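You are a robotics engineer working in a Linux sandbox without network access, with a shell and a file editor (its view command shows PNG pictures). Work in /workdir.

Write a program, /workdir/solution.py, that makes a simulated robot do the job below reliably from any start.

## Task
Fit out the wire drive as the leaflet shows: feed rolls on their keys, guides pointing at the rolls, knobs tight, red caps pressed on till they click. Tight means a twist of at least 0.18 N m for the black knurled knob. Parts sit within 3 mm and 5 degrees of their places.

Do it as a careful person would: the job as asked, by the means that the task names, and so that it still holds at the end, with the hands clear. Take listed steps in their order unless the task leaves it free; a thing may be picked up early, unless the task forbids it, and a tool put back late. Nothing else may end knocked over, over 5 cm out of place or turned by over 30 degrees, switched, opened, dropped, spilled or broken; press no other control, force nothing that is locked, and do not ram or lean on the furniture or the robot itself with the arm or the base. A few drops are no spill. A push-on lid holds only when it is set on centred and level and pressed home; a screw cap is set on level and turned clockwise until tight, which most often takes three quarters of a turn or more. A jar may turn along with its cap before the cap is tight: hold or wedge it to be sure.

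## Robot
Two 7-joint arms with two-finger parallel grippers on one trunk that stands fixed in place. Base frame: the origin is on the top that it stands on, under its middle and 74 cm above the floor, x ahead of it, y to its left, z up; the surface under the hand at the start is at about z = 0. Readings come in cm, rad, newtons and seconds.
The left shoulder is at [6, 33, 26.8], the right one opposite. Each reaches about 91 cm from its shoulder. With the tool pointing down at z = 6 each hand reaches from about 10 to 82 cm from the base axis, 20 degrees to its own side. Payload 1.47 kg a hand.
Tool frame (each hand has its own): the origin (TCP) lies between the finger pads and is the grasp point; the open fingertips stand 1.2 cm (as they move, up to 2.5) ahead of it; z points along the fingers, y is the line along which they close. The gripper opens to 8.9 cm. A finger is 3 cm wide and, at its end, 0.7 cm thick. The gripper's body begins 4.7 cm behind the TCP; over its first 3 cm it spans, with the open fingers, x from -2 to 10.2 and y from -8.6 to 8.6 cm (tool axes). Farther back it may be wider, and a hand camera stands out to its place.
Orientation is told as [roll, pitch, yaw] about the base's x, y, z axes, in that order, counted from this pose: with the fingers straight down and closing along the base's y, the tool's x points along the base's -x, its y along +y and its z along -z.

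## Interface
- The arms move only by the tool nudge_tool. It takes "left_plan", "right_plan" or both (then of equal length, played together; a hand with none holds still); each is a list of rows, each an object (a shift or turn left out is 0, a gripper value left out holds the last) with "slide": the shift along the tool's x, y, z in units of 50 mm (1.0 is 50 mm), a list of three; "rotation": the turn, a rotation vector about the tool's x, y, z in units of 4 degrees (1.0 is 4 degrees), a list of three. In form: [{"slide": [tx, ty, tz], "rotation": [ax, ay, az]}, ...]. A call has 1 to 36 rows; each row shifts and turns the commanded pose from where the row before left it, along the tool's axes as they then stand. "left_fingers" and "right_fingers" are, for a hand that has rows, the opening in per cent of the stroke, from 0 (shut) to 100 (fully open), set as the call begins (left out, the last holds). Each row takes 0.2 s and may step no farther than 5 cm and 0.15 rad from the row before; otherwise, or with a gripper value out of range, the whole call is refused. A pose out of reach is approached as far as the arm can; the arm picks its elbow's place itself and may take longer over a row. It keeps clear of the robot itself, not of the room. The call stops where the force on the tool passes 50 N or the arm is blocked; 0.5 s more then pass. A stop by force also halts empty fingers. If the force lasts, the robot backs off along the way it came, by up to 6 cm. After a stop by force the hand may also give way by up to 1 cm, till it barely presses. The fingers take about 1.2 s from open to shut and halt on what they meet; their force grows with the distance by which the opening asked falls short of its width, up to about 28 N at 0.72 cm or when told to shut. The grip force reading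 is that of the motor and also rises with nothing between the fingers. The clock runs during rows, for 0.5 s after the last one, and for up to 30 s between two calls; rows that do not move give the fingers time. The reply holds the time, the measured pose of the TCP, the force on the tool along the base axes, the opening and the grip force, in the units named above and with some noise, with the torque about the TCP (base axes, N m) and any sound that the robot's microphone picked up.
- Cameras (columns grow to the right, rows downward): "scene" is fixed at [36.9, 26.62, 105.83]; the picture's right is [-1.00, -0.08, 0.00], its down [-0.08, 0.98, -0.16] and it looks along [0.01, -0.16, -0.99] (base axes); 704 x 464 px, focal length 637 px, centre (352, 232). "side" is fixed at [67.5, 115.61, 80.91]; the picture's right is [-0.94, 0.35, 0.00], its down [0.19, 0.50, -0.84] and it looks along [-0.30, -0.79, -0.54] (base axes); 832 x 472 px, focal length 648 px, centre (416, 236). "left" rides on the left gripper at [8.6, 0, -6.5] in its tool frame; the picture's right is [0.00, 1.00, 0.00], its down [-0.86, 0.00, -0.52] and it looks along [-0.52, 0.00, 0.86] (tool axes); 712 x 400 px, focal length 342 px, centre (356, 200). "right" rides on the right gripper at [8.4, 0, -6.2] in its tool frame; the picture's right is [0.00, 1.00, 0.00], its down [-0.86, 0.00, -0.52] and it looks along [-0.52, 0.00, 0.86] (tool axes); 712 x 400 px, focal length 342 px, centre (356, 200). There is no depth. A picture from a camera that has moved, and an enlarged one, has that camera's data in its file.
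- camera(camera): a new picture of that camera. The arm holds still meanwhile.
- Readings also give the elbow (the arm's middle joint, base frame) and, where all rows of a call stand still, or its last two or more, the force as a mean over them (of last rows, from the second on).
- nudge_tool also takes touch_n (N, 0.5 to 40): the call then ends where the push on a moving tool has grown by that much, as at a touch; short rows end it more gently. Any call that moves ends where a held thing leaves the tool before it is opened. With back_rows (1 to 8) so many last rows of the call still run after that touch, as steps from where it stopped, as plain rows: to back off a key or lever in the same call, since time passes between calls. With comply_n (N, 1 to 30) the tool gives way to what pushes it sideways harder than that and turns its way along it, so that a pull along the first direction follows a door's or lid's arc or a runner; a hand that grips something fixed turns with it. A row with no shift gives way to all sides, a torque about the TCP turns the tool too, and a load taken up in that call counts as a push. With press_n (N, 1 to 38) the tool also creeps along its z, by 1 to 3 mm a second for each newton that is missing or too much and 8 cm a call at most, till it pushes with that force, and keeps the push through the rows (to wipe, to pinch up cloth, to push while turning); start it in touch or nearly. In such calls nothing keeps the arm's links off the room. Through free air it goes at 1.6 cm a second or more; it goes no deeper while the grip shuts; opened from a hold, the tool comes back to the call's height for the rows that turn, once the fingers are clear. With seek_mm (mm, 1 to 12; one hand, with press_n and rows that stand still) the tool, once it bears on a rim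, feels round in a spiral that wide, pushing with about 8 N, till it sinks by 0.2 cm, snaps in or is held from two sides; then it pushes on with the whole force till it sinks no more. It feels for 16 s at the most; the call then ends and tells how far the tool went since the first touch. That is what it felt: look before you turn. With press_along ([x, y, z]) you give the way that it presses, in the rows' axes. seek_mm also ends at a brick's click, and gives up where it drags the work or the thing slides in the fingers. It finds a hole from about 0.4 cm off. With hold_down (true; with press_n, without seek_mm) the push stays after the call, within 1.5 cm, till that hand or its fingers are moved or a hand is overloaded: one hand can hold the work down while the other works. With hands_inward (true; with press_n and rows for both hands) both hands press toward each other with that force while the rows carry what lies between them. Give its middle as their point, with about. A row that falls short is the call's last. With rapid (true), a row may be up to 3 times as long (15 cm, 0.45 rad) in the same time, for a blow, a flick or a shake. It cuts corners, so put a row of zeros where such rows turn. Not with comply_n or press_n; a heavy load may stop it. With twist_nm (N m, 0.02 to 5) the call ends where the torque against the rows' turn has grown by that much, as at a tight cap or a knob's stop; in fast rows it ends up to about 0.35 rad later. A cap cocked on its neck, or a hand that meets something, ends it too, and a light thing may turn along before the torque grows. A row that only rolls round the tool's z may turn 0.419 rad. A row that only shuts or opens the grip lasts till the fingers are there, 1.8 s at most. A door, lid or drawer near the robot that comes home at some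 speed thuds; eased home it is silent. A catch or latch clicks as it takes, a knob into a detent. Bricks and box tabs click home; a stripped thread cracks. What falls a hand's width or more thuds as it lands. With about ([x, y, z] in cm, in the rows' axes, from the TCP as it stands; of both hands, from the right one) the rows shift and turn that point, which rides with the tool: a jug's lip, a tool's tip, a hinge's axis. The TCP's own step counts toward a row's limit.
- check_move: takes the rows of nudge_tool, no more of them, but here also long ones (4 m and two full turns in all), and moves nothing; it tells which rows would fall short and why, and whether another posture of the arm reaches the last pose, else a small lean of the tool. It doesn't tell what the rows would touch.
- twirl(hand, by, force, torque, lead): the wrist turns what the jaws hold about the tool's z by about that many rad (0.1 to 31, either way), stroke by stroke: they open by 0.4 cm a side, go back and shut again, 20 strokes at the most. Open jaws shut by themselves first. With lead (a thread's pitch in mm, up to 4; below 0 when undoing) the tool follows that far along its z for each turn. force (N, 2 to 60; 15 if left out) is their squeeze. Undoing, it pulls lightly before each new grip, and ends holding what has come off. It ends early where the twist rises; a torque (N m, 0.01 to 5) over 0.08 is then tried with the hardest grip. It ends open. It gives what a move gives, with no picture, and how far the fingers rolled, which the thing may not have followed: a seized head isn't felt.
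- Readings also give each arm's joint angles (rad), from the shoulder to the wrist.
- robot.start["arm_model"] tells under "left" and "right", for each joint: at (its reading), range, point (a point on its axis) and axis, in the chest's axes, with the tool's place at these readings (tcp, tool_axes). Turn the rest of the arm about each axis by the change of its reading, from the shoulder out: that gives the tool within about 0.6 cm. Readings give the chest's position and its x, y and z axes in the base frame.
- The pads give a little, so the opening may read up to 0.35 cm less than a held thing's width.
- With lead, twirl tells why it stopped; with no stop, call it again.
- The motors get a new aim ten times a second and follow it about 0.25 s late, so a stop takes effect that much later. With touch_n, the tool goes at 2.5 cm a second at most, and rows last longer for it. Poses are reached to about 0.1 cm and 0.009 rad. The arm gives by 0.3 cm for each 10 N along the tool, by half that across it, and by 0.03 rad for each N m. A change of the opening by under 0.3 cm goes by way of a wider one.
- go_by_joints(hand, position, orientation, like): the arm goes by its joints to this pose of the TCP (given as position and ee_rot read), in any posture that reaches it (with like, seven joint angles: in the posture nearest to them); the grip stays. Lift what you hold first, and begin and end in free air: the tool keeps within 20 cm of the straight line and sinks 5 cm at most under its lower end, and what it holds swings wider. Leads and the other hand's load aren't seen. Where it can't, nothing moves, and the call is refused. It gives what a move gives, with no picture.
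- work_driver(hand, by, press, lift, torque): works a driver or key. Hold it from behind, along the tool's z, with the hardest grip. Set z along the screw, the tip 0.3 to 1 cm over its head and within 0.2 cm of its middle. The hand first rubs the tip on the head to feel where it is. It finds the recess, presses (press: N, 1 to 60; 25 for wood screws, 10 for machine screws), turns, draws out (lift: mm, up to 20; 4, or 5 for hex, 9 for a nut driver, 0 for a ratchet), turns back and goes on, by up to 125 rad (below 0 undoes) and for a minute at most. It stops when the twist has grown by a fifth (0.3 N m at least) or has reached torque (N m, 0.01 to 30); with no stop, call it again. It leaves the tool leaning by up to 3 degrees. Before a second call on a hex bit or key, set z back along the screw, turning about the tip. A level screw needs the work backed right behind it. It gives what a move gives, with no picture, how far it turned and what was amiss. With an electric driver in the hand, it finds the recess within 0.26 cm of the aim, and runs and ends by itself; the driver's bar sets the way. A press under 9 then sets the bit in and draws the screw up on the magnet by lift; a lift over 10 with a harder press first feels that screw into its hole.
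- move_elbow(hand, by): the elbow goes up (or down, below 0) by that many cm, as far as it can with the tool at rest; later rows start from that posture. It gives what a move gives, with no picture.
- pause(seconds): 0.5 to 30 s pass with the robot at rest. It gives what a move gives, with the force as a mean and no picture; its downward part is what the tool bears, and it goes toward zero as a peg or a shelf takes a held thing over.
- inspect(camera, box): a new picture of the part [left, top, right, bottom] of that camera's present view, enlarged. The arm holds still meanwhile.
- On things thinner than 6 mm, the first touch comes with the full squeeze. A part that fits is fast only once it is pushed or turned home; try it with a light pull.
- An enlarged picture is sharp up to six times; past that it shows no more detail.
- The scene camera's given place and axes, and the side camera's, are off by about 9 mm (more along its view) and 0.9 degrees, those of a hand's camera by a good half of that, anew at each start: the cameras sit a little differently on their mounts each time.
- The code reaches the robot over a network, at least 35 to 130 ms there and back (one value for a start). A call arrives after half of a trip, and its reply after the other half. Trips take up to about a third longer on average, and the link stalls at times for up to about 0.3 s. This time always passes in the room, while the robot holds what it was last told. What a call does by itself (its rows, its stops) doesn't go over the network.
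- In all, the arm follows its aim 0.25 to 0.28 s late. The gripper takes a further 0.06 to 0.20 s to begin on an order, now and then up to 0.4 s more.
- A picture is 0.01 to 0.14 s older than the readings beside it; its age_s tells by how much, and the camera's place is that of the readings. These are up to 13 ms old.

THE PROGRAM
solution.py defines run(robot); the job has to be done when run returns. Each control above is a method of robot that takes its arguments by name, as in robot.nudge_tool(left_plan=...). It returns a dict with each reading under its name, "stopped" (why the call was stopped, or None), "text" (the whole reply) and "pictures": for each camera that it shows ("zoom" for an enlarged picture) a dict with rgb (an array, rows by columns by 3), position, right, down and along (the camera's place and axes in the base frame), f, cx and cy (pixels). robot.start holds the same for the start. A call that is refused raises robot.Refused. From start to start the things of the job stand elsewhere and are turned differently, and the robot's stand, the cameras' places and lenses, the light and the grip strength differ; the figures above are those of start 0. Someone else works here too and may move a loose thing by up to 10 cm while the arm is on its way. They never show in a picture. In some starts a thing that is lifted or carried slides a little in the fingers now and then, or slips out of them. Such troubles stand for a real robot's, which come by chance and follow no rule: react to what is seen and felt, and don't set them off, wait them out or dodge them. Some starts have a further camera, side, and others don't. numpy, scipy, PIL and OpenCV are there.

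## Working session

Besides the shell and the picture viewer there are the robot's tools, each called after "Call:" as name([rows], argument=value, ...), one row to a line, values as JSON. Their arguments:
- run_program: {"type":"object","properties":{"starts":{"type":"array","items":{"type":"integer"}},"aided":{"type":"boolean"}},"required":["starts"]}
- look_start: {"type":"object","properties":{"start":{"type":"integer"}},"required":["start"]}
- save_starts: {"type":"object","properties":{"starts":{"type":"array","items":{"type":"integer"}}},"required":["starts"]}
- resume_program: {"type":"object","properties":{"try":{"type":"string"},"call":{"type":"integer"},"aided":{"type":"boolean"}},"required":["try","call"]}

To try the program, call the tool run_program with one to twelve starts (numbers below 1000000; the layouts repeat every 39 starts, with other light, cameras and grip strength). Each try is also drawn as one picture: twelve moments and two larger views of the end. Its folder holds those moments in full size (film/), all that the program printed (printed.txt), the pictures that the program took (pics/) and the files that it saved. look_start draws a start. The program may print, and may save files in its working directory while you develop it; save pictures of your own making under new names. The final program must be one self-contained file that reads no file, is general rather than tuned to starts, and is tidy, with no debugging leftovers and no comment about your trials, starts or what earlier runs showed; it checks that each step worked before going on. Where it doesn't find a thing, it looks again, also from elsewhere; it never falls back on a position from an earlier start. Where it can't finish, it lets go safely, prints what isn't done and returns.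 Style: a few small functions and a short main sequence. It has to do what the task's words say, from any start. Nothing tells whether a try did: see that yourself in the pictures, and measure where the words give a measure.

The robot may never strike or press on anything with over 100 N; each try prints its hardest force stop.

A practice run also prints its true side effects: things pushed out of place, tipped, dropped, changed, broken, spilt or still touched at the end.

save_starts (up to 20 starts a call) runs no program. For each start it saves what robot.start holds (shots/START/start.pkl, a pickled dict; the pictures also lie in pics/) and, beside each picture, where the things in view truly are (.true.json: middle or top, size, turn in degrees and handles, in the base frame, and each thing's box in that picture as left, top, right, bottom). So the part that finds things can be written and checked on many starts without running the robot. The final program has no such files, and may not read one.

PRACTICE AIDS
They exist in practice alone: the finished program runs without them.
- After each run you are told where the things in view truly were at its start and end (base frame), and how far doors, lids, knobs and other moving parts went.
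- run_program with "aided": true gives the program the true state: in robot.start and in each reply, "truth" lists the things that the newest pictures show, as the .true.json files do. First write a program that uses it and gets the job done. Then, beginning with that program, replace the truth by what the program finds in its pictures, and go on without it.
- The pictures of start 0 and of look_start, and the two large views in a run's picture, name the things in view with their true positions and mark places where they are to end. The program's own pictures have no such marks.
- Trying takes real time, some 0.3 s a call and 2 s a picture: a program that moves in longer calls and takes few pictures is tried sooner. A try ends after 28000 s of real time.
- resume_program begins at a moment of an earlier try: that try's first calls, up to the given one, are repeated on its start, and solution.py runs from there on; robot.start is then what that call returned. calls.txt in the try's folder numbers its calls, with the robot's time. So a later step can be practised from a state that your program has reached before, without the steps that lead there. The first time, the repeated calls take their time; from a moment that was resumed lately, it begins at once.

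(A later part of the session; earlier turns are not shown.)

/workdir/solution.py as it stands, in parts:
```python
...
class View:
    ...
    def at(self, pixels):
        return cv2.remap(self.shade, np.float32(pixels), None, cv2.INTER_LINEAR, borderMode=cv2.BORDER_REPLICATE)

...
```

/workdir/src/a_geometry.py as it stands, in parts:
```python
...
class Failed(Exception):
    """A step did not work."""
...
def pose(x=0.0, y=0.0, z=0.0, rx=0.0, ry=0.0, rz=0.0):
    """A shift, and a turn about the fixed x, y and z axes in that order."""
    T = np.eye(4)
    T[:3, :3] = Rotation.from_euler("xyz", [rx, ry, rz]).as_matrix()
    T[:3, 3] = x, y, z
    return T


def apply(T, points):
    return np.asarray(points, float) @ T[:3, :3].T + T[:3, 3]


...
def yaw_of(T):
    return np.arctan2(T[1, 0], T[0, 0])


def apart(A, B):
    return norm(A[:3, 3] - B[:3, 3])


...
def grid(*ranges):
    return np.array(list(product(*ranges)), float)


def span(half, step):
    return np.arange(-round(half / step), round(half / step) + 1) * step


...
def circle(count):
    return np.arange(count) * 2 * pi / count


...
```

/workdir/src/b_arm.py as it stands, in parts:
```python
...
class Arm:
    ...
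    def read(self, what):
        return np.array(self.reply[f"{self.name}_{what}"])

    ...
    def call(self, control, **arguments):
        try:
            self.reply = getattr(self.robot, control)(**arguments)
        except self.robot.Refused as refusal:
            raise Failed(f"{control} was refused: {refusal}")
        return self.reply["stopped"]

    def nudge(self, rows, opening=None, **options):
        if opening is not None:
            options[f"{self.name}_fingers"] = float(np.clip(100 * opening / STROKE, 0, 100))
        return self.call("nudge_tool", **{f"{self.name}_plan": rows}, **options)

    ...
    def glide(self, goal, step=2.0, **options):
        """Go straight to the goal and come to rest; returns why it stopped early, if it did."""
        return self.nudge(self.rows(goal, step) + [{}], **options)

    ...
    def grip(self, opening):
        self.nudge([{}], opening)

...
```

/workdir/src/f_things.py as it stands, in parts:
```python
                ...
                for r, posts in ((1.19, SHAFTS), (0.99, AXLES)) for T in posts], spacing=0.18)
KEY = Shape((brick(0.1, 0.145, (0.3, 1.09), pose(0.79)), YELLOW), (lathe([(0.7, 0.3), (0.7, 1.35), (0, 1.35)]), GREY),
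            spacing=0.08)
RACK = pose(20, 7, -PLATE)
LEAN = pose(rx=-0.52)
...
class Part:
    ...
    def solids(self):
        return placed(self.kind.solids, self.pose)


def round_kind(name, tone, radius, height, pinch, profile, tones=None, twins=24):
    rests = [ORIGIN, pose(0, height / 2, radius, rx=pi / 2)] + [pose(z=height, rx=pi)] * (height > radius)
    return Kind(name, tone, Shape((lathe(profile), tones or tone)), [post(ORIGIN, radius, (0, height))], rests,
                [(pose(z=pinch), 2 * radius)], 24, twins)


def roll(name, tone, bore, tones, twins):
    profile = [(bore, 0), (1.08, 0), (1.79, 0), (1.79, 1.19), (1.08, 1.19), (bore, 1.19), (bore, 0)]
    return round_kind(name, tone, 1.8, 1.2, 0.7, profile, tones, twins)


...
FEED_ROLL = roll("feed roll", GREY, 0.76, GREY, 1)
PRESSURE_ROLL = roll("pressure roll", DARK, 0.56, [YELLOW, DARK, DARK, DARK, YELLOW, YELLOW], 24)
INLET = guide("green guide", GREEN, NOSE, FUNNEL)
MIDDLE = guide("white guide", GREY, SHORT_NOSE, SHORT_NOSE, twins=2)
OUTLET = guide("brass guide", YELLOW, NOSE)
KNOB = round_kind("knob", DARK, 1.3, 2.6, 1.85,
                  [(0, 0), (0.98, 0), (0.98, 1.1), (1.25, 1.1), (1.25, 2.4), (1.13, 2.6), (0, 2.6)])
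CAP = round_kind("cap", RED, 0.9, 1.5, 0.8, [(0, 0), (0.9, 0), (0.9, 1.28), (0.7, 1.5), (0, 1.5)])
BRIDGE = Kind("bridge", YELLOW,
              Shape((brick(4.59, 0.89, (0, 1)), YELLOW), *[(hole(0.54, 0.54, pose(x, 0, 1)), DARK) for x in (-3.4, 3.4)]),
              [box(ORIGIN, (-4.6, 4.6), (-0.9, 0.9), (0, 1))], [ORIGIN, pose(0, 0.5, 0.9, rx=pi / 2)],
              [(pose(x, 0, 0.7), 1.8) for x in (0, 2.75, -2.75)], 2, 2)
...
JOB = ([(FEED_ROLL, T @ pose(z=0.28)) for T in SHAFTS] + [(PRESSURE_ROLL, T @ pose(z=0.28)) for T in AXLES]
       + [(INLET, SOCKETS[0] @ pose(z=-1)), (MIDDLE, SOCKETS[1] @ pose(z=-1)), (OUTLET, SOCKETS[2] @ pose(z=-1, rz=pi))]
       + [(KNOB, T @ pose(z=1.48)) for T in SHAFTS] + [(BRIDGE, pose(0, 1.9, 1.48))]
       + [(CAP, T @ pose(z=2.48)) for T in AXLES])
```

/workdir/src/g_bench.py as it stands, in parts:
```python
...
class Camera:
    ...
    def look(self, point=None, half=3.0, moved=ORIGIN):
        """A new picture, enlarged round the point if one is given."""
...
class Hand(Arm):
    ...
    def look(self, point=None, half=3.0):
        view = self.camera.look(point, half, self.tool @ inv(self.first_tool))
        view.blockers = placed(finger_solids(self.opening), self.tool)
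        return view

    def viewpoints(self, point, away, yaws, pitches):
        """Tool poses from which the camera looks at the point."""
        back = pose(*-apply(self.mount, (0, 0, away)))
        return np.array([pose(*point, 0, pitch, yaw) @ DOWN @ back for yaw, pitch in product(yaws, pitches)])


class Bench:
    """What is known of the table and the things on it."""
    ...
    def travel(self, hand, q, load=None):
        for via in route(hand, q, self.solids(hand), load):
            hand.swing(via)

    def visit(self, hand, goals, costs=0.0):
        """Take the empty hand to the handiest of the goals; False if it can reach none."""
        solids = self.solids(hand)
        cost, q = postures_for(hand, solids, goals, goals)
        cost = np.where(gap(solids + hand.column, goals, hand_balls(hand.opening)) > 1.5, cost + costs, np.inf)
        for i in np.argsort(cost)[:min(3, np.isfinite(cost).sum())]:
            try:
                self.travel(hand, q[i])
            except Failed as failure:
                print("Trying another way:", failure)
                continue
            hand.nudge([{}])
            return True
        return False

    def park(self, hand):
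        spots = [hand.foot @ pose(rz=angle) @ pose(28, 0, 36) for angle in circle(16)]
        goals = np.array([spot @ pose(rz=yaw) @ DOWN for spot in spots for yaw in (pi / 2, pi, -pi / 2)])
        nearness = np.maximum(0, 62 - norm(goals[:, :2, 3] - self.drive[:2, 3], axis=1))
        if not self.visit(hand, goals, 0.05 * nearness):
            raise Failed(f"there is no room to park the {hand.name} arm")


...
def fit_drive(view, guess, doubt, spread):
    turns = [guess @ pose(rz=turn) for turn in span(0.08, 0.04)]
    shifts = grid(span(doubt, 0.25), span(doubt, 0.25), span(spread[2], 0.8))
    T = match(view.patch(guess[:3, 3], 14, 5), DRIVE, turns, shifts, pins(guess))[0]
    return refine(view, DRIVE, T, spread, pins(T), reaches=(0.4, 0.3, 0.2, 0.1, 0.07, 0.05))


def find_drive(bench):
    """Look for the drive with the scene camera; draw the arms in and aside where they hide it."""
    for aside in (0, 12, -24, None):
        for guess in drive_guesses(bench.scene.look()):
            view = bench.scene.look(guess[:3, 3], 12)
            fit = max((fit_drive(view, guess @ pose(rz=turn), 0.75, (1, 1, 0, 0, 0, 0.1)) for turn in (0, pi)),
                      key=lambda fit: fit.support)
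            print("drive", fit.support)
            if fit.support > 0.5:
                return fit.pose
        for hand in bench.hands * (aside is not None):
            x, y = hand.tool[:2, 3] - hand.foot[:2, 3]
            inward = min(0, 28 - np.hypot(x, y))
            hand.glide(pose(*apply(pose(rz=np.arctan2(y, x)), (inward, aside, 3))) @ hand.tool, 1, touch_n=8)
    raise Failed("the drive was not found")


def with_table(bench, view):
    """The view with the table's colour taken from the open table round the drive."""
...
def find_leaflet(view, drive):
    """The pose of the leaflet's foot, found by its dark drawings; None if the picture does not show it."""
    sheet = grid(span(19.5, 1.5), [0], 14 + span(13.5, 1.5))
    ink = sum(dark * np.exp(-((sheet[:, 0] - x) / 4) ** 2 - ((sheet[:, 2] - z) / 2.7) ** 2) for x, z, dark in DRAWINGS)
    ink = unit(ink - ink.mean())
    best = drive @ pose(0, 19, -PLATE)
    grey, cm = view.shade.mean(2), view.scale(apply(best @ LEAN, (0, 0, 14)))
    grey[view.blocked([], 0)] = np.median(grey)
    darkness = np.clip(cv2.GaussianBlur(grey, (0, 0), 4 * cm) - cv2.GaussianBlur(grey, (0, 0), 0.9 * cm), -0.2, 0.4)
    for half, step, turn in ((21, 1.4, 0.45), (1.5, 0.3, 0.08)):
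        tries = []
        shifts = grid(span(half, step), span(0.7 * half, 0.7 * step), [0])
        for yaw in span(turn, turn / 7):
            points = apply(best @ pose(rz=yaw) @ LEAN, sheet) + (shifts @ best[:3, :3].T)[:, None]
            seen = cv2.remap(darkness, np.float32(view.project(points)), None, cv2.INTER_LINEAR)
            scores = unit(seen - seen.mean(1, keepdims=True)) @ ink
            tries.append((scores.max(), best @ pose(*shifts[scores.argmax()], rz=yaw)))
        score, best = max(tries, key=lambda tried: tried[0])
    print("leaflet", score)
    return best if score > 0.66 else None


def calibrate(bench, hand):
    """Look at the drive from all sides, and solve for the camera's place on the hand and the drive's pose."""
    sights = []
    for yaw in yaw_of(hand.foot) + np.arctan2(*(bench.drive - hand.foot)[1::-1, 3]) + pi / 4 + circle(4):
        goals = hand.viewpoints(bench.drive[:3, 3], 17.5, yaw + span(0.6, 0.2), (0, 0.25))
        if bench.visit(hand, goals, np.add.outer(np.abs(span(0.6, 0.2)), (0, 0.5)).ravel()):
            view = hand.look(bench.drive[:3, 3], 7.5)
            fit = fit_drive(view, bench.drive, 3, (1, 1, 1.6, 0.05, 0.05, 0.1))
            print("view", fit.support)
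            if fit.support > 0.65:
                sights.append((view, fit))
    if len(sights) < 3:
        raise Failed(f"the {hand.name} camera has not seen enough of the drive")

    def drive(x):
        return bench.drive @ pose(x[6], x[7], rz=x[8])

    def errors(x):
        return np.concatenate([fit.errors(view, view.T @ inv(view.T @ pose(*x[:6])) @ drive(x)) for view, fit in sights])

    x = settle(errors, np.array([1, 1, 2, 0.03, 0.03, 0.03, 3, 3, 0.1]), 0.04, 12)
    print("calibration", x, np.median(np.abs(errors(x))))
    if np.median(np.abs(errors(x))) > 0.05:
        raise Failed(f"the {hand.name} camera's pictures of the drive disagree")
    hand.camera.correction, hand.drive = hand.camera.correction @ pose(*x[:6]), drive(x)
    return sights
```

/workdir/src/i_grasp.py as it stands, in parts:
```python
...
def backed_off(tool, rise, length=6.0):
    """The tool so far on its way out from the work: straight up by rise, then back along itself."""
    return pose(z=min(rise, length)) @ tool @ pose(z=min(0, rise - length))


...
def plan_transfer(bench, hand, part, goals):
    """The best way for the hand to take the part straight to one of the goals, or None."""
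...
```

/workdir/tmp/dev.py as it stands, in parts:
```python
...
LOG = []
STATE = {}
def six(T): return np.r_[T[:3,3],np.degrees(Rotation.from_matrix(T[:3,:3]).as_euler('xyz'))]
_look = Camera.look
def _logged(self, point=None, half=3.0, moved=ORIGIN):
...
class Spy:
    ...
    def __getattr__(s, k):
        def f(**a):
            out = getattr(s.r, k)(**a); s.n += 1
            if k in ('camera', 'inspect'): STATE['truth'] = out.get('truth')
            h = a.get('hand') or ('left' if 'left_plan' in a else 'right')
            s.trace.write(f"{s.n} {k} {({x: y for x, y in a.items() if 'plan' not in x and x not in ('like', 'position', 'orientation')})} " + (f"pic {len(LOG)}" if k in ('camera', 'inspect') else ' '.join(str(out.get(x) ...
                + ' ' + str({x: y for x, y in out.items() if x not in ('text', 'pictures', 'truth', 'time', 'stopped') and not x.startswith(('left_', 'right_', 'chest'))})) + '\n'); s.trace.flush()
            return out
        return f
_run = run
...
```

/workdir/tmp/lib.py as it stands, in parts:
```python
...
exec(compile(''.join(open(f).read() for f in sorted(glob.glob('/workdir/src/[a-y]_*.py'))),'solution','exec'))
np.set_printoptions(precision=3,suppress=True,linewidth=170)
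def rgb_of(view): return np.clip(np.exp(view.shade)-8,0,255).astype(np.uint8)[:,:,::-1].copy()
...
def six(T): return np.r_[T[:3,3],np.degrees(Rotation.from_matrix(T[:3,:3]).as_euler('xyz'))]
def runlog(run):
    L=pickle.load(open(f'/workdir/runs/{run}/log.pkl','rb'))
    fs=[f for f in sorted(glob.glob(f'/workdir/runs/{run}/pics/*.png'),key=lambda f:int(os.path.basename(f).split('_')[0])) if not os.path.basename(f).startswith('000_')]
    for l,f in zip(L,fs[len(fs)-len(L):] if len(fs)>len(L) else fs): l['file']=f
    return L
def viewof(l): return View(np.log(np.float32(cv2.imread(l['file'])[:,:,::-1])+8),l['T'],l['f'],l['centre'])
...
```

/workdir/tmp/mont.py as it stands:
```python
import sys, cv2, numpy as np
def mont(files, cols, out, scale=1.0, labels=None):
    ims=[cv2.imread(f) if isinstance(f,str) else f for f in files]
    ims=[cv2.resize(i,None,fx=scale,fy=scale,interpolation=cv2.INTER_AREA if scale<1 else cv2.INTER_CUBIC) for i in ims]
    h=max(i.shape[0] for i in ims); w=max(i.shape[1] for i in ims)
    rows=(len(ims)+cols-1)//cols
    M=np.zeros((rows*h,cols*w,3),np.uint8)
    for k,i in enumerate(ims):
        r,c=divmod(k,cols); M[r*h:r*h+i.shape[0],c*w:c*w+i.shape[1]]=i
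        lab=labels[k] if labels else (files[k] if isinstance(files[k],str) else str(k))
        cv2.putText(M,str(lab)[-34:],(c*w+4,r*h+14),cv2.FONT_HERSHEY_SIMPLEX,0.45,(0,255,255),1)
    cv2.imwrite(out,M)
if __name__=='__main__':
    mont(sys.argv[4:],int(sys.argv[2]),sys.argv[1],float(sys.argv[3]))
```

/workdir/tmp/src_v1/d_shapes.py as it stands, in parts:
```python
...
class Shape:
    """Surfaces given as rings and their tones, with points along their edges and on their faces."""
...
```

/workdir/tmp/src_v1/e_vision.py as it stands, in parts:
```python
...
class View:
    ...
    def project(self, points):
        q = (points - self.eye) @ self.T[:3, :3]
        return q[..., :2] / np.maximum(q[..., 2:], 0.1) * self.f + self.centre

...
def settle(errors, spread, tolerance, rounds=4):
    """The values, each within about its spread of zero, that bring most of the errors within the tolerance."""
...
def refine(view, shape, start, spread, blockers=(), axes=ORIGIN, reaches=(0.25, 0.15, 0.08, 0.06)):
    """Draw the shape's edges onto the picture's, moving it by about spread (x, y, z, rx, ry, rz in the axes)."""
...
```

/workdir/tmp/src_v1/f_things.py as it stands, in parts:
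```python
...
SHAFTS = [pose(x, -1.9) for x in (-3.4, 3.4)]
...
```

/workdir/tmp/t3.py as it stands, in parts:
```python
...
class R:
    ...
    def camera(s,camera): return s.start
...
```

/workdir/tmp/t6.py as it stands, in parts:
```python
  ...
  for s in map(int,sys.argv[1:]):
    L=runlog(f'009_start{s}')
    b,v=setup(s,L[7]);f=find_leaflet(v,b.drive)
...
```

View /workdir/tmp/m1.png

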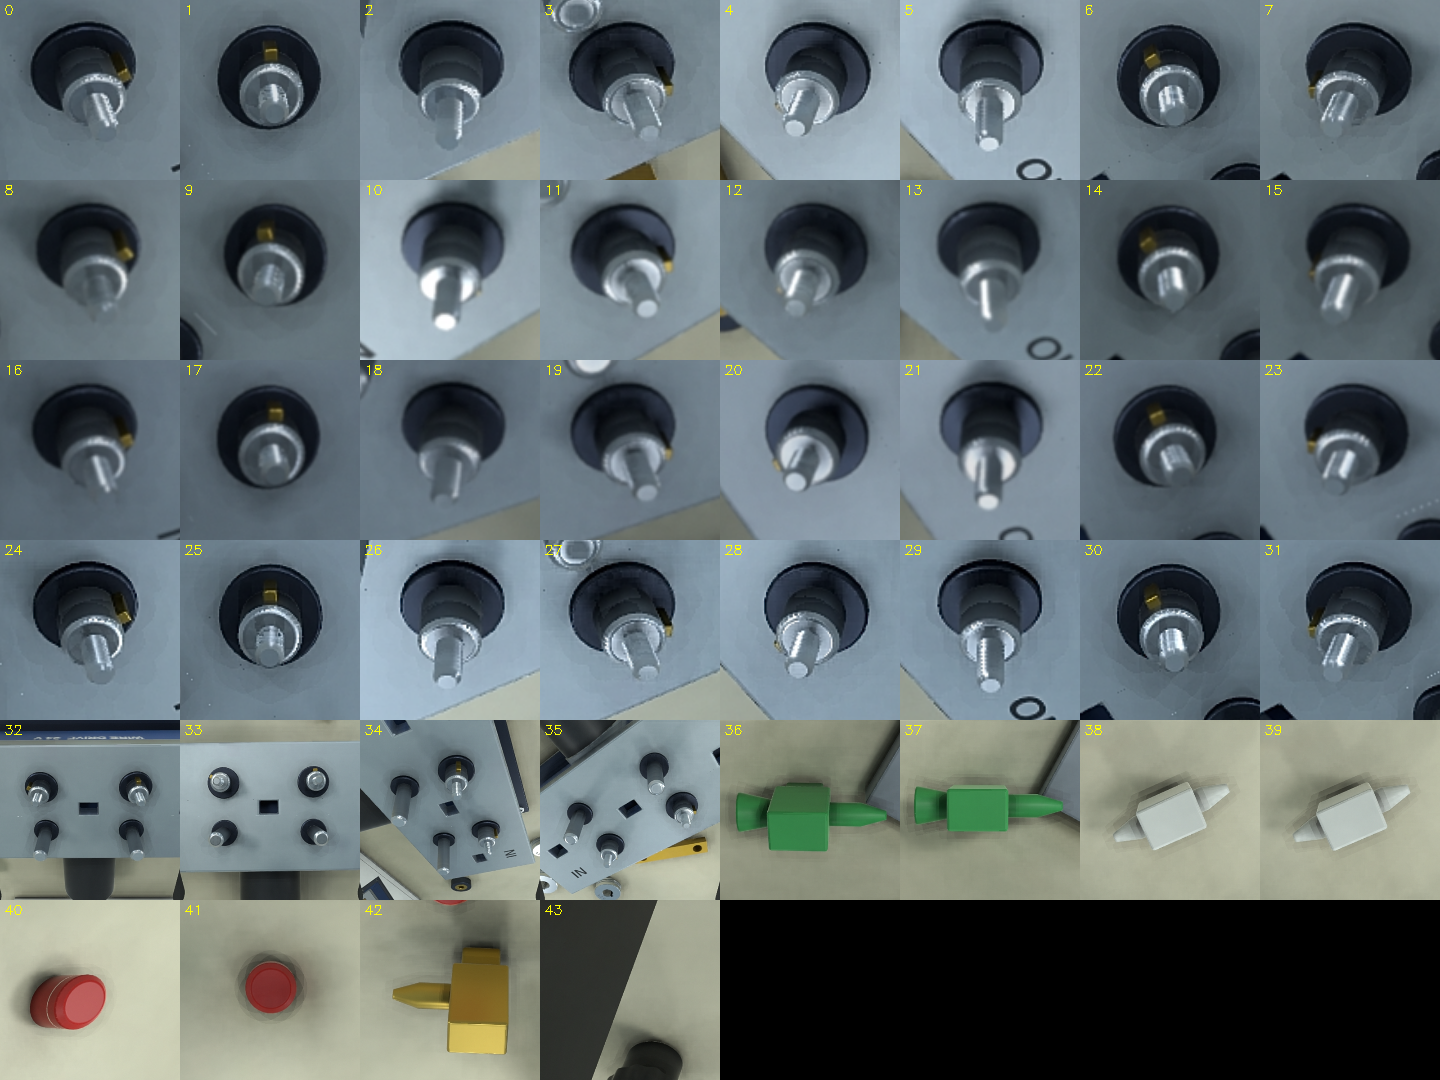

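```bash
cd /workdir && export OMP_NUM_THREADS=1 && cat > tmp/t14.py <<'EOF'
from t6 import *
def find_key(sights, shaft):
    angles = circle(360)
    key = np.r_[grid([0.9], span(0.1, 0.05), (0.5, 0.7, 0.9)), grid((0.78, 0.85), span(0.1, 0.05), [1.1])]
    points = np.array([apply(shaft @ pose(rz=angle), key) for angle in angles])
    score, weights = 0, 0.3
    for view, pose_ in sights:
        r, g, b = np.moveaxis(view.at(view.project(apply(pose_, points))), -1, 0)
        toward = apply(inv(pose_ @ shaft), view.eye)
        facing = np.clip(np.cos(angles - np.arctan2(toward[1], toward[0])), 0, 1)
        brass=(r-b).mean(1)
        score, weights = score + facing * (brass-np.median(brass)), weights + facing
    sc=ndimage.gaussian_filter1d(score/weights,3,mode='wrap')
    return np.degrees(angles[sc.argmax()]),round(float(sc.max()),2)
for s in (0,5,9,13,14,15,22,29,30,33):
    L=runlog(f'009_start{s}'); D=L[7]['drive']; S=[]
    for l in L[2:6]:
        v=viewof(l); S.append((v,fit_drive(v,D,3,(1,1,1.6,.05,.05,.1)).pose))
    print(s,[[find_key(S,T)]+[int(x[0]) for x in [find_key([q],T) for q in S] if x[1]>.3] for T in SHAFTS])
EOF
python3 tmp/t14.py | sed 's/np.float64//g'; python3 tmp/mont.py tmp/m1.png 5 0.5 runs/006_start0/pics/0[1-7]*_zoom.png
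```

```text
0 [[((269.0), 0.77), 285, 269], [((329.0), 0.79), 329]]
5 [[((270.0), 0.68), 274, 269], [((325.0), 0.64), 325]]
9 [[((270.0), 0.71), 280, 269], [((327.99999999999994), 0.69), 327]]
13 [[((270.0), 0.72), 287, 271], [((330.0), 0.75), 330]]
14 [[((269.0), 0.7), 281, 267], [((329.0), 0.73), 329]]
15 [[((270.0), 0.8), 286, 270], [((329.0), 0.74), 329]]
22 [[((269.0), 0.66), 283, 269], [((327.99999999999994), 0.67), 327]]
29 [[((270.0), 0.63), 270], [((329.0), 0.57), 329]]
30 [[((269.0), 0.79), 283, 269], [((329.0), 0.81), 329]]
33 [[((269.0), 0.81), 288, 269], [((329.0), 0.76), 329]]
```

View /workdir/tmp/m1.png

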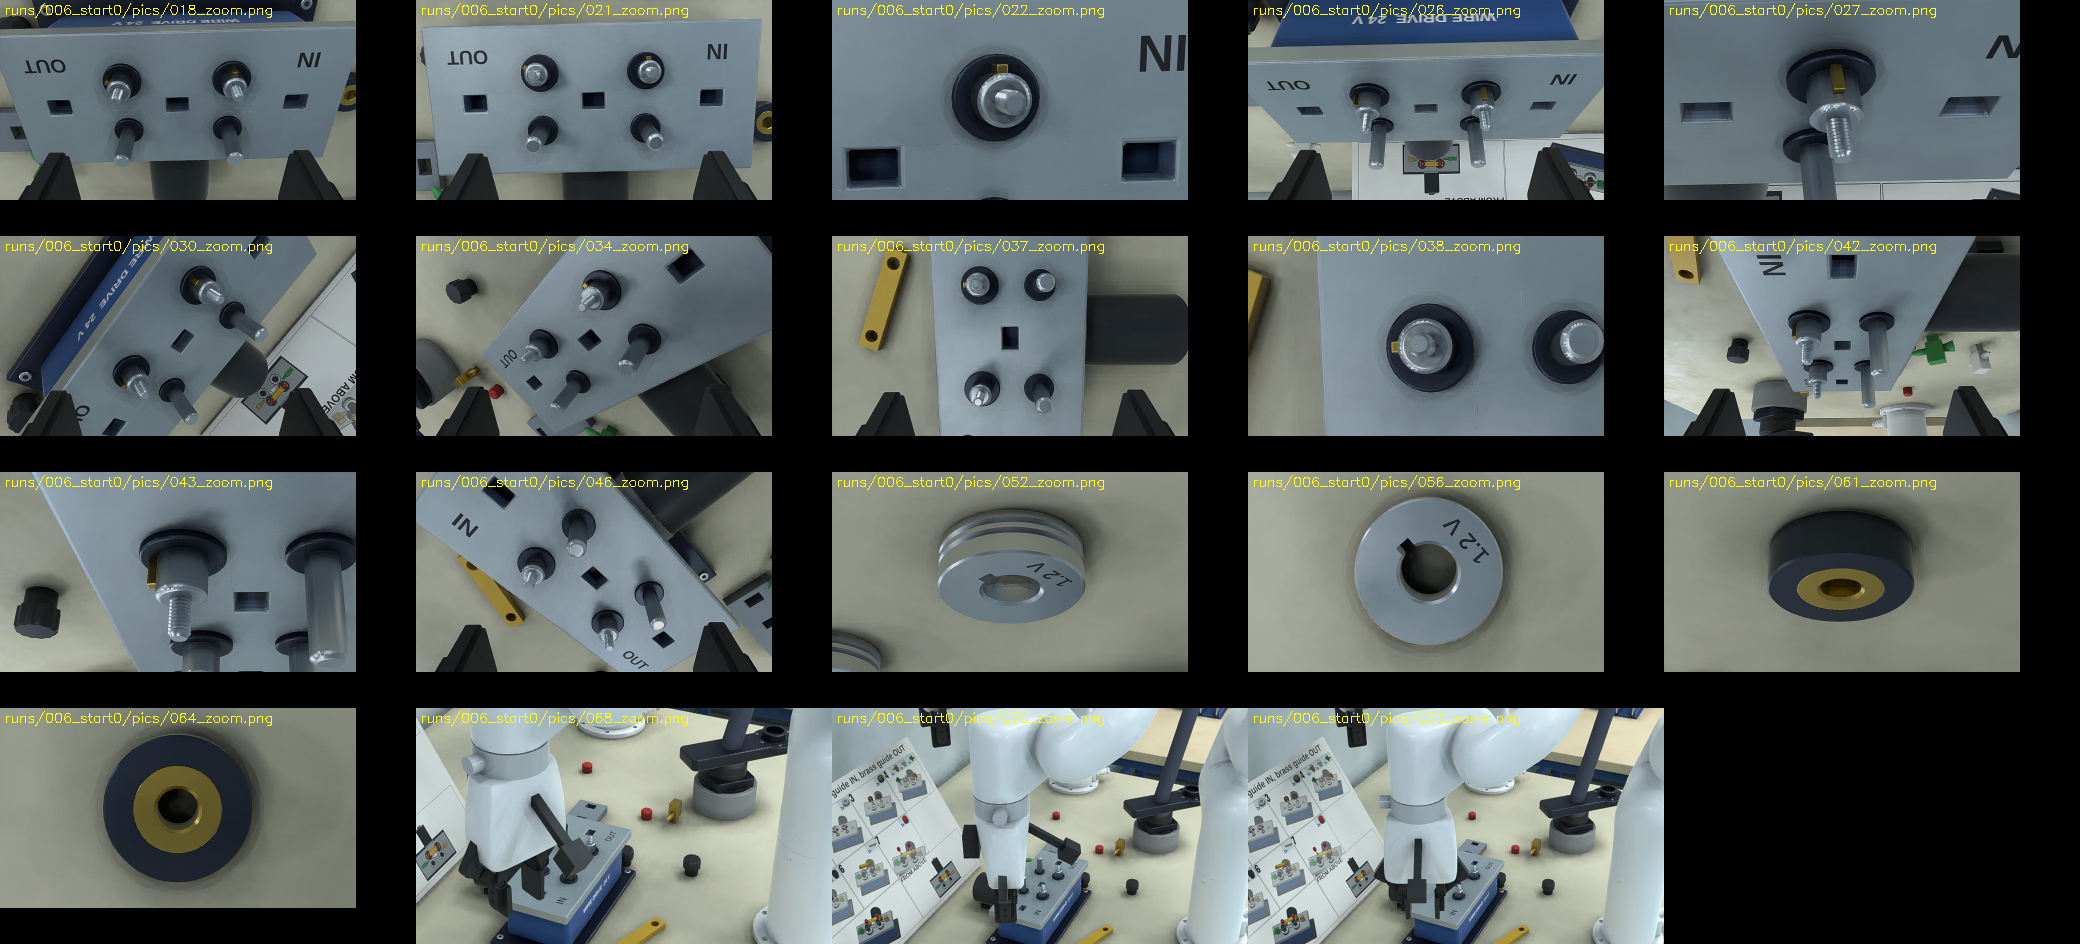

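```bash
cd /workdir && export OMP_NUM_THREADS=1 && python3 - <<'EOF'
p='src/f_things.py'; s=open(p).read()
a=s.index("KEY = Shape("); b=s.index("RACK = pose")
s=s[:a]+s[b:]
s=s.replace("round_kind(name, tone, 1.8, 1.2, 0.7,","round_kind(name, tone, 1.8, 1.2, 0.75,")
open(p,'w').write(s)

p='src/g_bench.py'; s=open(p).read()
a=s.index("def calibrate(")
s=s[:a]+'''def calibrate(bench, hand):
    """Look at the drive from all sides, and solve for the camera's place on the hand and the drive's pose."""
    sights, leeway = [], span(0.45, 0.15)
    for yaw in yaw_of(bench.drive) + circle(6) + pi / 2:
        aim = bench.drive[:3, 3] + apply(pose(rz=yaw), (0, 3 * (-1) ** len(sights), 0))
        if bench.visit(hand, hand.viewpoints(aim, 17.5, yaw + leeway, (0, 0.25)),
                       np.add.outer(3 * np.abs(leeway), (0, 0.5)).ravel()):
            view = hand.look(bench.drive[:3, 3], 7.5)
            fit = fit_drive(view, bench.drive, 3, (1, 1, 1.6, 0.05, 0.05, 0.1))
            if fit.support > 0.6:
                sights.append((view, fit))
    if len(sights) < 4:
        raise Failed(f"the {hand.name} camera has not seen enough of the drive")

    def drive(x):
        return bench.drive @ pose(x[6], x[7], rz=x[8])

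    def errors(x):
        return np.concatenate([fit.errors(view, view.T @ inv(view.T @ pose(*x[:6])) @ drive(x)) for view, fit in sights])

    x = settle(errors, np.array([1, 1, 2, 0.03, 0.03, 0.03, 3, 3, 0.1]), 0.04, 12)
    note("calibration", x, np.median(np.abs(errors(x))), [round(fit.support, 2) for _, fit in sights])
    if np.median(np.abs(errors(x))) > 0.05:
        raise Failed(f"the {hand.name} camera's pictures of the drive disagree")
    hand.camera.correction, hand.drive = hand.camera.correction @ pose(*x[:6]), drive(x)
    return sights


def find_key(sights, shaft):
    """The angle at which the brass key stands on the shaft."""
    angles = circle(360)
    key = np.r_[grid([0.9], span(0.1, 0.05), (0.5, 0.7, 0.9)), grid((0.78, 0.85), span(0.1, 0.05), [1.1])]
    points = np.array([apply(shaft @ pose(rz=angle), key) for angle in angles])
    score, weight = 0.0, 0.1
    for view, fit in sights:
        r, _, b = view.at(view.project(apply(fit.pose, points))).mean(1).T
        x, y, _ = apply(inv(fit.pose @ shaft), view.eye)
        facing = np.cos(angles - np.arctan2(y, x)).clip(0) ** 2
        score, weight = score + facing * (r - b - np.median(r - b)), weight + facing
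    score = ndimage.gaussian_filter1d(score / weight, 4, mode="wrap")
    if score.max() < 0.2:
        raise Failed("a shaft's key was not found")
    return angles[score.argmax()]


'''
s=s.replace('print("drive"','note("drive"').replace('print("leaflet"','note("leaflet"').replace('print("Trying another way:"','note("Trying another way:"')
open(p,'w').write(s)

p='src/h_find.py'; s=open(p).read()
s+='''def find_keyway(view, T):
    """A feed roll's pose, turned so that x points to its keyway, and how clearly the picture shows that."""
    angles = circle(360)
    ring = np.array([apply(T @ pose(rz=angle), grid((0.86, 0.9, 0.94), [0], [1.19])) for angle in angles])
    shade = view.at(view.project(ring)).mean((1, 2))
    notch = ndimage.uniform_filter1d(shade, 22, mode="wrap")
    flanks = [np.roll(ndimage.uniform_filter1d(shade, 10, mode="wrap"), shift) - notch for shift in (20, -20)]
    score = ndimage.gaussian_filter1d(np.sqrt((flanks[0] * flanks[1]).clip(0)), 2, mode="wrap")
    best = score.argmax()
    rival = np.roll(score, -best)[40:-40].max()
    return T @ pose(rz=angles[best]), score[best] / (rival + 0.01)


'''
open(p,'w').write(s)
p='tmp/lib.py'; s=open(p).read()
s=s.replace("np.set_printoptions","def note(*a): pass\nnp.set_printoptions",1)
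open(p,'w').write(s)
p='tmp/dev.py'; s=open(p).read()
s=s.replace("_look = Camera.look","""def note(*a):
    t = STATE['spy'].trace; t.write('    # ' + ' '.join(str(six(x)) if getattr(x, 'shape', 0) == (4, 4) else f'{x:.3f}' if isinstance(x, (float, np.floating)) else str(x) for x in a).replace('np.float64', '') + '\\n'); t.flush()
_look = Camera.look""")
s=s.replace("""{x: y for x, y in out.items() if x not in ('text', 'pictures', 'truth', 'time', 'stopped') and not x.startswith(('left_', 'right_', 'chest'))}""",
"""{x: y for x, y in out.items() if x not in ('text', 'pictures', 'truth', 'time', 'stopped') and not x.startswith(('left_', 'right_', 'chest')) and 'joints allow' not in x}""")
s=s.replace("            return out\n","            if k == 'twirl' or 'seek_mm' in a: s.trace.write('      ' + repr(out['text'][:400]) + '\\n')\n            return out\n")
open(p,'w').write(s)
EOF
cat > tmp/ex5.py <<'EOF'
NAMES={'silver feed roll':FEED_ROLL,'black pressure roll':PRESSURE_ROLL,'green inlet guide':INLET,'white double guide':MIDDLE,'brass outlet guide':OUTLET,'black knurled knob':KNOB,'yellow bridge':BRIDGE,'red axle cap':CAP}
def part_of(t,side=1):
    k=NAMES[t['name']]; rest=k.rests[0] if t['tilt']<10 else k.rests[side]
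    c={INLET:(.4,0,1.8),OUTLET:(1,0,1.8)}.get(k,inv(k.solids[0][0])[:3,3])
    T=pose(rz=np.radians(t['yaw']))@rest
    return Part(k,pose(*(np.array(t['centre'])-apply(T,c)))@T)
def true_near(kind,T):
    c=[t for t in STATE['truth'] or [] if NAMES.get(t['name']) is kind]
    if c:
        t=min(c,key=lambda t:norm(t['centre']-T[:3,3])); return {k:v for k,v in t.items() if k in('centre','yaw','tilt')}
def held_fit(bench,hand,kind,grasp):
    T=hand.tool@inv(grasp); v=hand.look(Part(kind,T).middle,3.0)
    f=refine(v,kind.shape,T,(.3,.1,.3,.02,.1,.05),axes=hand.tool)
    note('held',f.support,f.count,inv(hand.tool)@f.pose@grasp,'cam',inv(hand.tool)@v.T@inv(hand.mount),'true',true_near(kind,T),'exp',Part(kind,T).middle)
    LOG[-1].update(kind=kind.name,grasp=grasp)
def run(robot):
    b=Bench(robot)
    b.drive=find_drive(b)
    b.hands.sort(key=lambda h:apart(h.foot,b.drive))
    h,o=b.hands
    b.park(o)
    sights=calibrate(b,h)
    b.keys=[find_key(sights,T) for T in SHAFTS]; note('keys',np.degrees(b.keys),h.drive)
    b.drive=h.drive
    b.scene.look()
    tr={tuple(t['centre']):t for t in robot.start['truth']+STATE['truth']}.values()
    b.loose=[part_of(t) for t in tr if t['name']!='leaflet']
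    T=[t for t in tr if t['name']=='leaflet'][0]
    b.leaflet=pose(*T['centre'][:2],rz=np.radians(T['yaw']))@pose(y=-9.65)
    for n,(kind,seat) in enumerate(JOB):
        note('=====',n,kind.name)
        goal=h.drive@seat@pose(rz=b.keys[n] if n<2 else 0)
        p=[p for p in b.loose if p.kind is kind][0]
        t=plan_transfer(b,h,p,[goal])
        h.grip(t.width+PLAY); b.travel(h,t.pick); h.nudge([{}])
        with_table(b,h.look())
        v=h.look(p.middle,6 if kind is BRIDGE else 3.5); LOG[-1].update(kind=kind.name,guess=p.pose)
        f=refine(v,kind.shape,p.pose,(.5,.5,0,0,0,0 if kind.spins>2 else .1),b.solids(h,p)[1:],reaches=(.3,.2,.1,.06,.05))
        note('close',f.support,f.count,f.pose,'true',p.pose,true_near(kind,p.pose))
        if kind is FEED_ROLL: note('keyway',*find_keyway(v,f.pose))
        p.pose=f.pose
        tool=p.pose@t.grasp
        h.glide(backed_off(tool,LIFT,LIFT+1)); h.glide(backed_off(tool,LIFT,LIFT))
        if h.glide(tool,.3,touch_n=4): raise Failed('met')
        note('at grasp',inv(tool)@h.tool)
        h.grip(0)
        held_fit(b,h,kind,t.grasp)
        b.loose.remove(p)
        h.glide(backed_off(tool,LIFT,LIFT),.5); h.glide(backed_off(tool,LIFT))
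        b.travel(h,t.place,np.c_[apply(inv(t.grasp),kind.shape.spots[::4]),np.full(50,.1)])
        tool=t.goal@t.grasp
        h.glide(pose(z=3.6)@tool); h.glide(pose(z=3.5)@tool)
        held_fit(b,h,kind,t.grasp)
        h.glide(pose(z=-.15)@tool,.15,touch_n=5)
        note('down',inv(t.goal)@h.tool@inv(t.grasp))
        height=h.tool[2,3]-tool[2,3]
        if kind is KNOB:
            h.call('twirl',hand=h.name,by=31,force=25,torque=.3,lead=1.0)
            note('twirled',inv(t.goal)@h.tool@inv(t.grasp))
        elif kind is CAP:
            h.nudge([{}]*10,press_n=20); note('pressed',inv(t.goal)@h.tool@inv(t.grasp))
        elif height>.15:
            held_fit(b,h,kind,t.grasp)
            h.nudge([{}]*10,press_n=10,seek_mm=3,press_along=(-h.tool[2,:3]).tolist())
            note('sought',inv(t.goal)@h.tool@inv(t.grasp))
        h.grip(t.width+PLAY)
        h.glide(backed_off(h.tool,DROP,DROP),.7)
        v=h.look(Part(kind,t.goal).middle,6 if kind is BRIDGE else 3.5); LOG[-1].update(kind=kind.name,guess=t.goal)
        f=refine(v,kind.shape,t.goal,(.05,.05,.5,0,0,0),b.solids(h)[1:])
        note('seated',f.support,f.count,inv(t.goal)@f.pose,true_near(kind,t.goal),Part(kind,t.goal).middle)
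        b.fitted.append(Part(kind,t.goal))
    b.park(h)
EOF
./build.sh tmp/ex5.py tmp/dev.py
```

```text
1173 solution.py
```

Call:
run_program(starts=[0,3], aided=true)

```text
start 0: the program ran to its end; ended at 283 s after 210 calls; force stops 0; side effects: drive knob is still touched; picture: runs/010_start0/film.png
truly, at the start (base frame, cm): silver feed roll middle [33.3, 35.2, 0.6], turned 143.0 degrees; black pressure roll middle [46.7, 25.5, 0.6], turned -168.0 degrees; silver feed roll middle [42.2, 35.3, 0.6], turned 86.0 degrees; black pressure roll middle [58.0, 29.3, 0.6], turned -54.0 degrees; yellow bridge middle [26.6, 26.4, 0.5], turned -156.0 degrees; green inlet guide middle [30.9, -0.9, 1.8], turned 163.0 degrees; white double guide middle [33.8, -8.0, 1.8], turned -144.0 degrees; brass outlet guide middle [10.3, 2.4, 1.8], turned 40.0 degrees; black knurled knob middle [13.3, 15.2, 1.3], turned -151.0 degrees; red axle cap middle [13.2, -0.7, 0.8], turned -137.0 degrees; black knurled knob middle [21.3, 9.6, 1.3], turned -8.0 degrees; red axle cap middle [16.7, -17.8, 0.8], turned -129.0 degrees; leaflet middle [60.4, 3.7, 13.3], turned -135.0 degrees
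truly, at the end (base frame, cm): silver feed roll middle [33.9, 20.4, 8.7], turned 135.0 degrees; black pressure roll middle [36.6, 17.7, 8.7], turned -120.0 degrees; silver feed roll middle [29.1, 15.6, 8.7], turned -162.0 degrees; black pressure roll middle [32.1, 12.7, 11.2], turned 135.0 degrees; yellow bridge middle [26.6, 26.4, 0.5], turned -156.0 degrees; green inlet guide middle [38.1, 21.9, 8.6], turned -136.0 degrees; white double guide middle [32.9, 16.6, 8.6], turned -135.0 degrees; brass outlet guide middle [28.1, 11.8, 8.6], turned 45.0 degrees; black knurled knob middle [32.4, -1.4, 17.6], turned -100.0 degrees; red axle cap middle [13.2, -0.7, 0.8], turned -137.0 degrees; black knurled knob middle [21.3, 9.6, 1.3], turned -8.0 degrees; red axle cap middle [16.7, -17.8, 0.8], turned -129.0 degrees; leaflet middle [60.4, 3.7, 13.3], turned -135.0 degrees
ot_link.py", line 67, in call
           ~~~~~~~~~~~~^^
Refused: it found no way there; nothing moved

During handling of the above exception, another exception occurred:

Traceback (most recent call last):
  File "solution.py", line 1170, in run
    try: _run(Spy(robot))
         ~~~~^^^^^^^^^^^^
  File "solution.py", line 1107, in run
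    b.travel(h,t.place,np.c_[apply(inv(t.grasp),kind.shape.spots[::4]),np.full(50,.1)])
    ~~~~~~~~^^^^^^^^^^^^^^^^^^^^^^^^^^^^^^^^^^^^^^^^^^^^^^^^^^^^^^^^^^^^^^^^^^^^^^^^^^^
  File "solution.py", line 768, in travel
    hand.swing(via)
    ~~~~~~~~~~^^^^^
  File "solution.py", line 309, in swing
    stopped = self.call("go_by_joints", hand=self.name, position=T[:3, 3].tolist(),
  File "solution.py", line 277, in call
    raise Failed(f"{control} was refused: {refusal}")
<run_path>.Failed: go_by_joints was refused: it found no way there; nothing moved
Traceback (most recent call last):
  File "solution.py", line 275, in call
    self.reply = getattr(self.robot, control)(**arguments)
                 ~~~~~~~~~~~~~~~~~~~~~~~~~~~~^^^^^^^^^^^^^
  File "solution.py", line 1159, in f
    out = getattr(s.r, k)(**a); s.n += 1
Refused: it found no way there; nothing moved

During handling of the above exception, another exception occurred:

Traceback (most recent call last):
  File "solution.py", line 1170, in run
    try: _run(Spy(robot))
         ~~~~^^^^^^^^^^^^
  File "solution.py", line 1107, in run
    b.travel(h,t.place,np.c_[apply(inv(t.grasp),kind.shape.spots[::4]),np.full(50,.1)])
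    ~~~~~~~~^^^^^^^^^^^^^^^^^^^^^^^^^^^^^^^^^^^^^^^^^^^^^^^^^^^^^^^^^^^^^^^^^^^^^^^^^^^
  File "solution.py", line 768, in travel
    hand.swing(via)
    ~~~~~~~~~~^^^^^
  File "solution.py", line 309, in swing
    stopped = self.call("go_by_joints", hand=self.name, position=T[:3, 3].tolist(),
  File "solution.py", line 277, in call
    raise Failed(f"{control} was refused: {refusal}")
<run_path>.Failed: go_by_joints was refused: it found no way there; nothing moved

cpu 22 pictures 53 calls 209

start 3: the program ran to its end; ended at 464 s after 244 calls; force stops 0; side effects: none; picture: runs/010_start3/film.png
truly, at the start (base frame, cm): silver feed roll middle [14.1, 0.1, 0.6], turned 49.0 degrees; black pressure roll middle [30.1, -1.1, 0.6], turned 65.0 degrees; silver feed roll middle [18.5, -10.8, 0.6], turned 20.0 degrees; black pressure roll middle [16.4, 6.6, 0.6], turned -64.0 degrees; yellow bridge middle [7.6, -7.4, 0.5], turned 104.0 degrees; green inlet guide middle [49.4, -22.7, 2.0], turned 45.0 degrees; white double guide middle [63.7, -23.9, 1.8], turned -75.0 degrees; brass outlet guide middle [55.5, -27.9, 2.0], turned 45.0 degrees; black knurled knob middle [44.0, -35.4, 1.3], turned 51.0 degrees; red axle cap middle [46.5, -19.1, 0.8], turned 21.0 degrees; black knurled knob middle [54.0, -42.5, 1.3], turned -151.0 degrees; red axle cap middle [51.9, -32.2, 0.8], turned 86.0 degrees; leaflet middle [52.7, 3.7, 13.3], turned -53.0 degrees
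truly, at the end (base frame, cm): silver feed roll middle [29.1, -15.5, 8.7], turned -135.0 degrees; black pressure roll middle [31.8, -12.9, 8.7], turned 60.0 degrees; silver feed roll middle [34.0, -20.4, 8.7], turned -74.0 degrees; black pressure roll middle [36.6, -17.7, 8.7], turned -105.0 degrees; yellow bridge middle [7.6, -7.4, 0.5], turned 104.0 degrees; green inlet guide middle [27.6, -11.4, 8.6], turned -45.0 degrees; white double guide middle [32.9, -16.6, 8.6], turned -45.0 degrees; brass outlet guide middle [37.7, -21.5, 8.6], turned 135.0 degrees; black knurled knob middle [29.1, -15.6, 10.9], turned 137.0 degrees; red axle cap middle [46.5, -19.1, 0.8], turned 21.0 degrees; black knurled knob middle [33.9, -20.4, 10.9], turned 5.0 degrees; red axle cap middle [51.9, -32.2, 0.8], turned 86.0 degrees; leaflet middle [52.7, 3.7, 13.3], turned -53.0 degrees
~~~~~~~~~~~~~~~~~~~~~~~~~~~^^^^^^^^^^^^^
  File "solution.py", line 1159, in f
    out = getattr(s.r, k)(**a); s.n += 1
           ~~~~~~~~~~~~^^
Refused: it found no way there; nothing moved

During handling of the above exception, another exception occurred:

Traceback (most recent call last):
  File "solution.py", line 1170, in run
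    try: _run(Spy(robot))
         ~~~~^^^^^^^^^^^^
  File "solution.py", line 1092, in run
    h.grip(t.width+PLAY); b.travel(h,t.pick); h.nudge([{}])
                          ~~~~~~~~^^^^^^^^^^
  File "solution.py", line 768, in travel
    hand.swing(via)
    ~~~~~~~~~~^^^^^
  File "solution.py", line 309, in swing
    stopped = self.call("go_by_joints", hand=self.name, position=T[:3, 3].tolist(),
  File "solution.py", line 277, in call
    raise Failed(f"{control} was refused: {refusal}")
<run_path>.Failed: go_by_joints was refused: it found no way there; nothing moved
Traceback (most recent call last):
  File "solution.py", line 275, in call
    self.reply = getattr(self.robot, control)(**arguments)
                 ~~~~~~~~~~~~~~~~~~~~~~~~~~~~^^^^^^^^^^^^^
  File "solution.py", line 1159, in f
    out = getattr(s.r, k)(**a); s.n += 1
Refused: it found no way there; nothing moved

During handling of the above exception, another exception occurred:

Traceback (most recent call last):
  File "solution.py", line 1170, in run
    try: _run(Spy(robot))
         ~~~~^^^^^^^^^^^^
  File "solution.py", line 1092, in run
    h.grip(t.width+PLAY); b.travel(h,t.pick); h.nudge([{}])
                          ~~~~~~~~^^^^^^^^^^
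  File "solution.py", line 768, in travel
    hand.swing(via)
    ~~~~~~~~~~^^^^^
  File "solution.py", line 309, in swing
    stopped = self.call("go_by_joints", hand=self.name, position=T[:3, 3].tolist(),
  File "solution.py", line 277, in call
    raise Failed(f"{control} was refused: {refusal}")
<run_path>.Failed: go_by_joints was refused: it found no way there; nothing moved

cpu 29 pictures 56 calls 243
```

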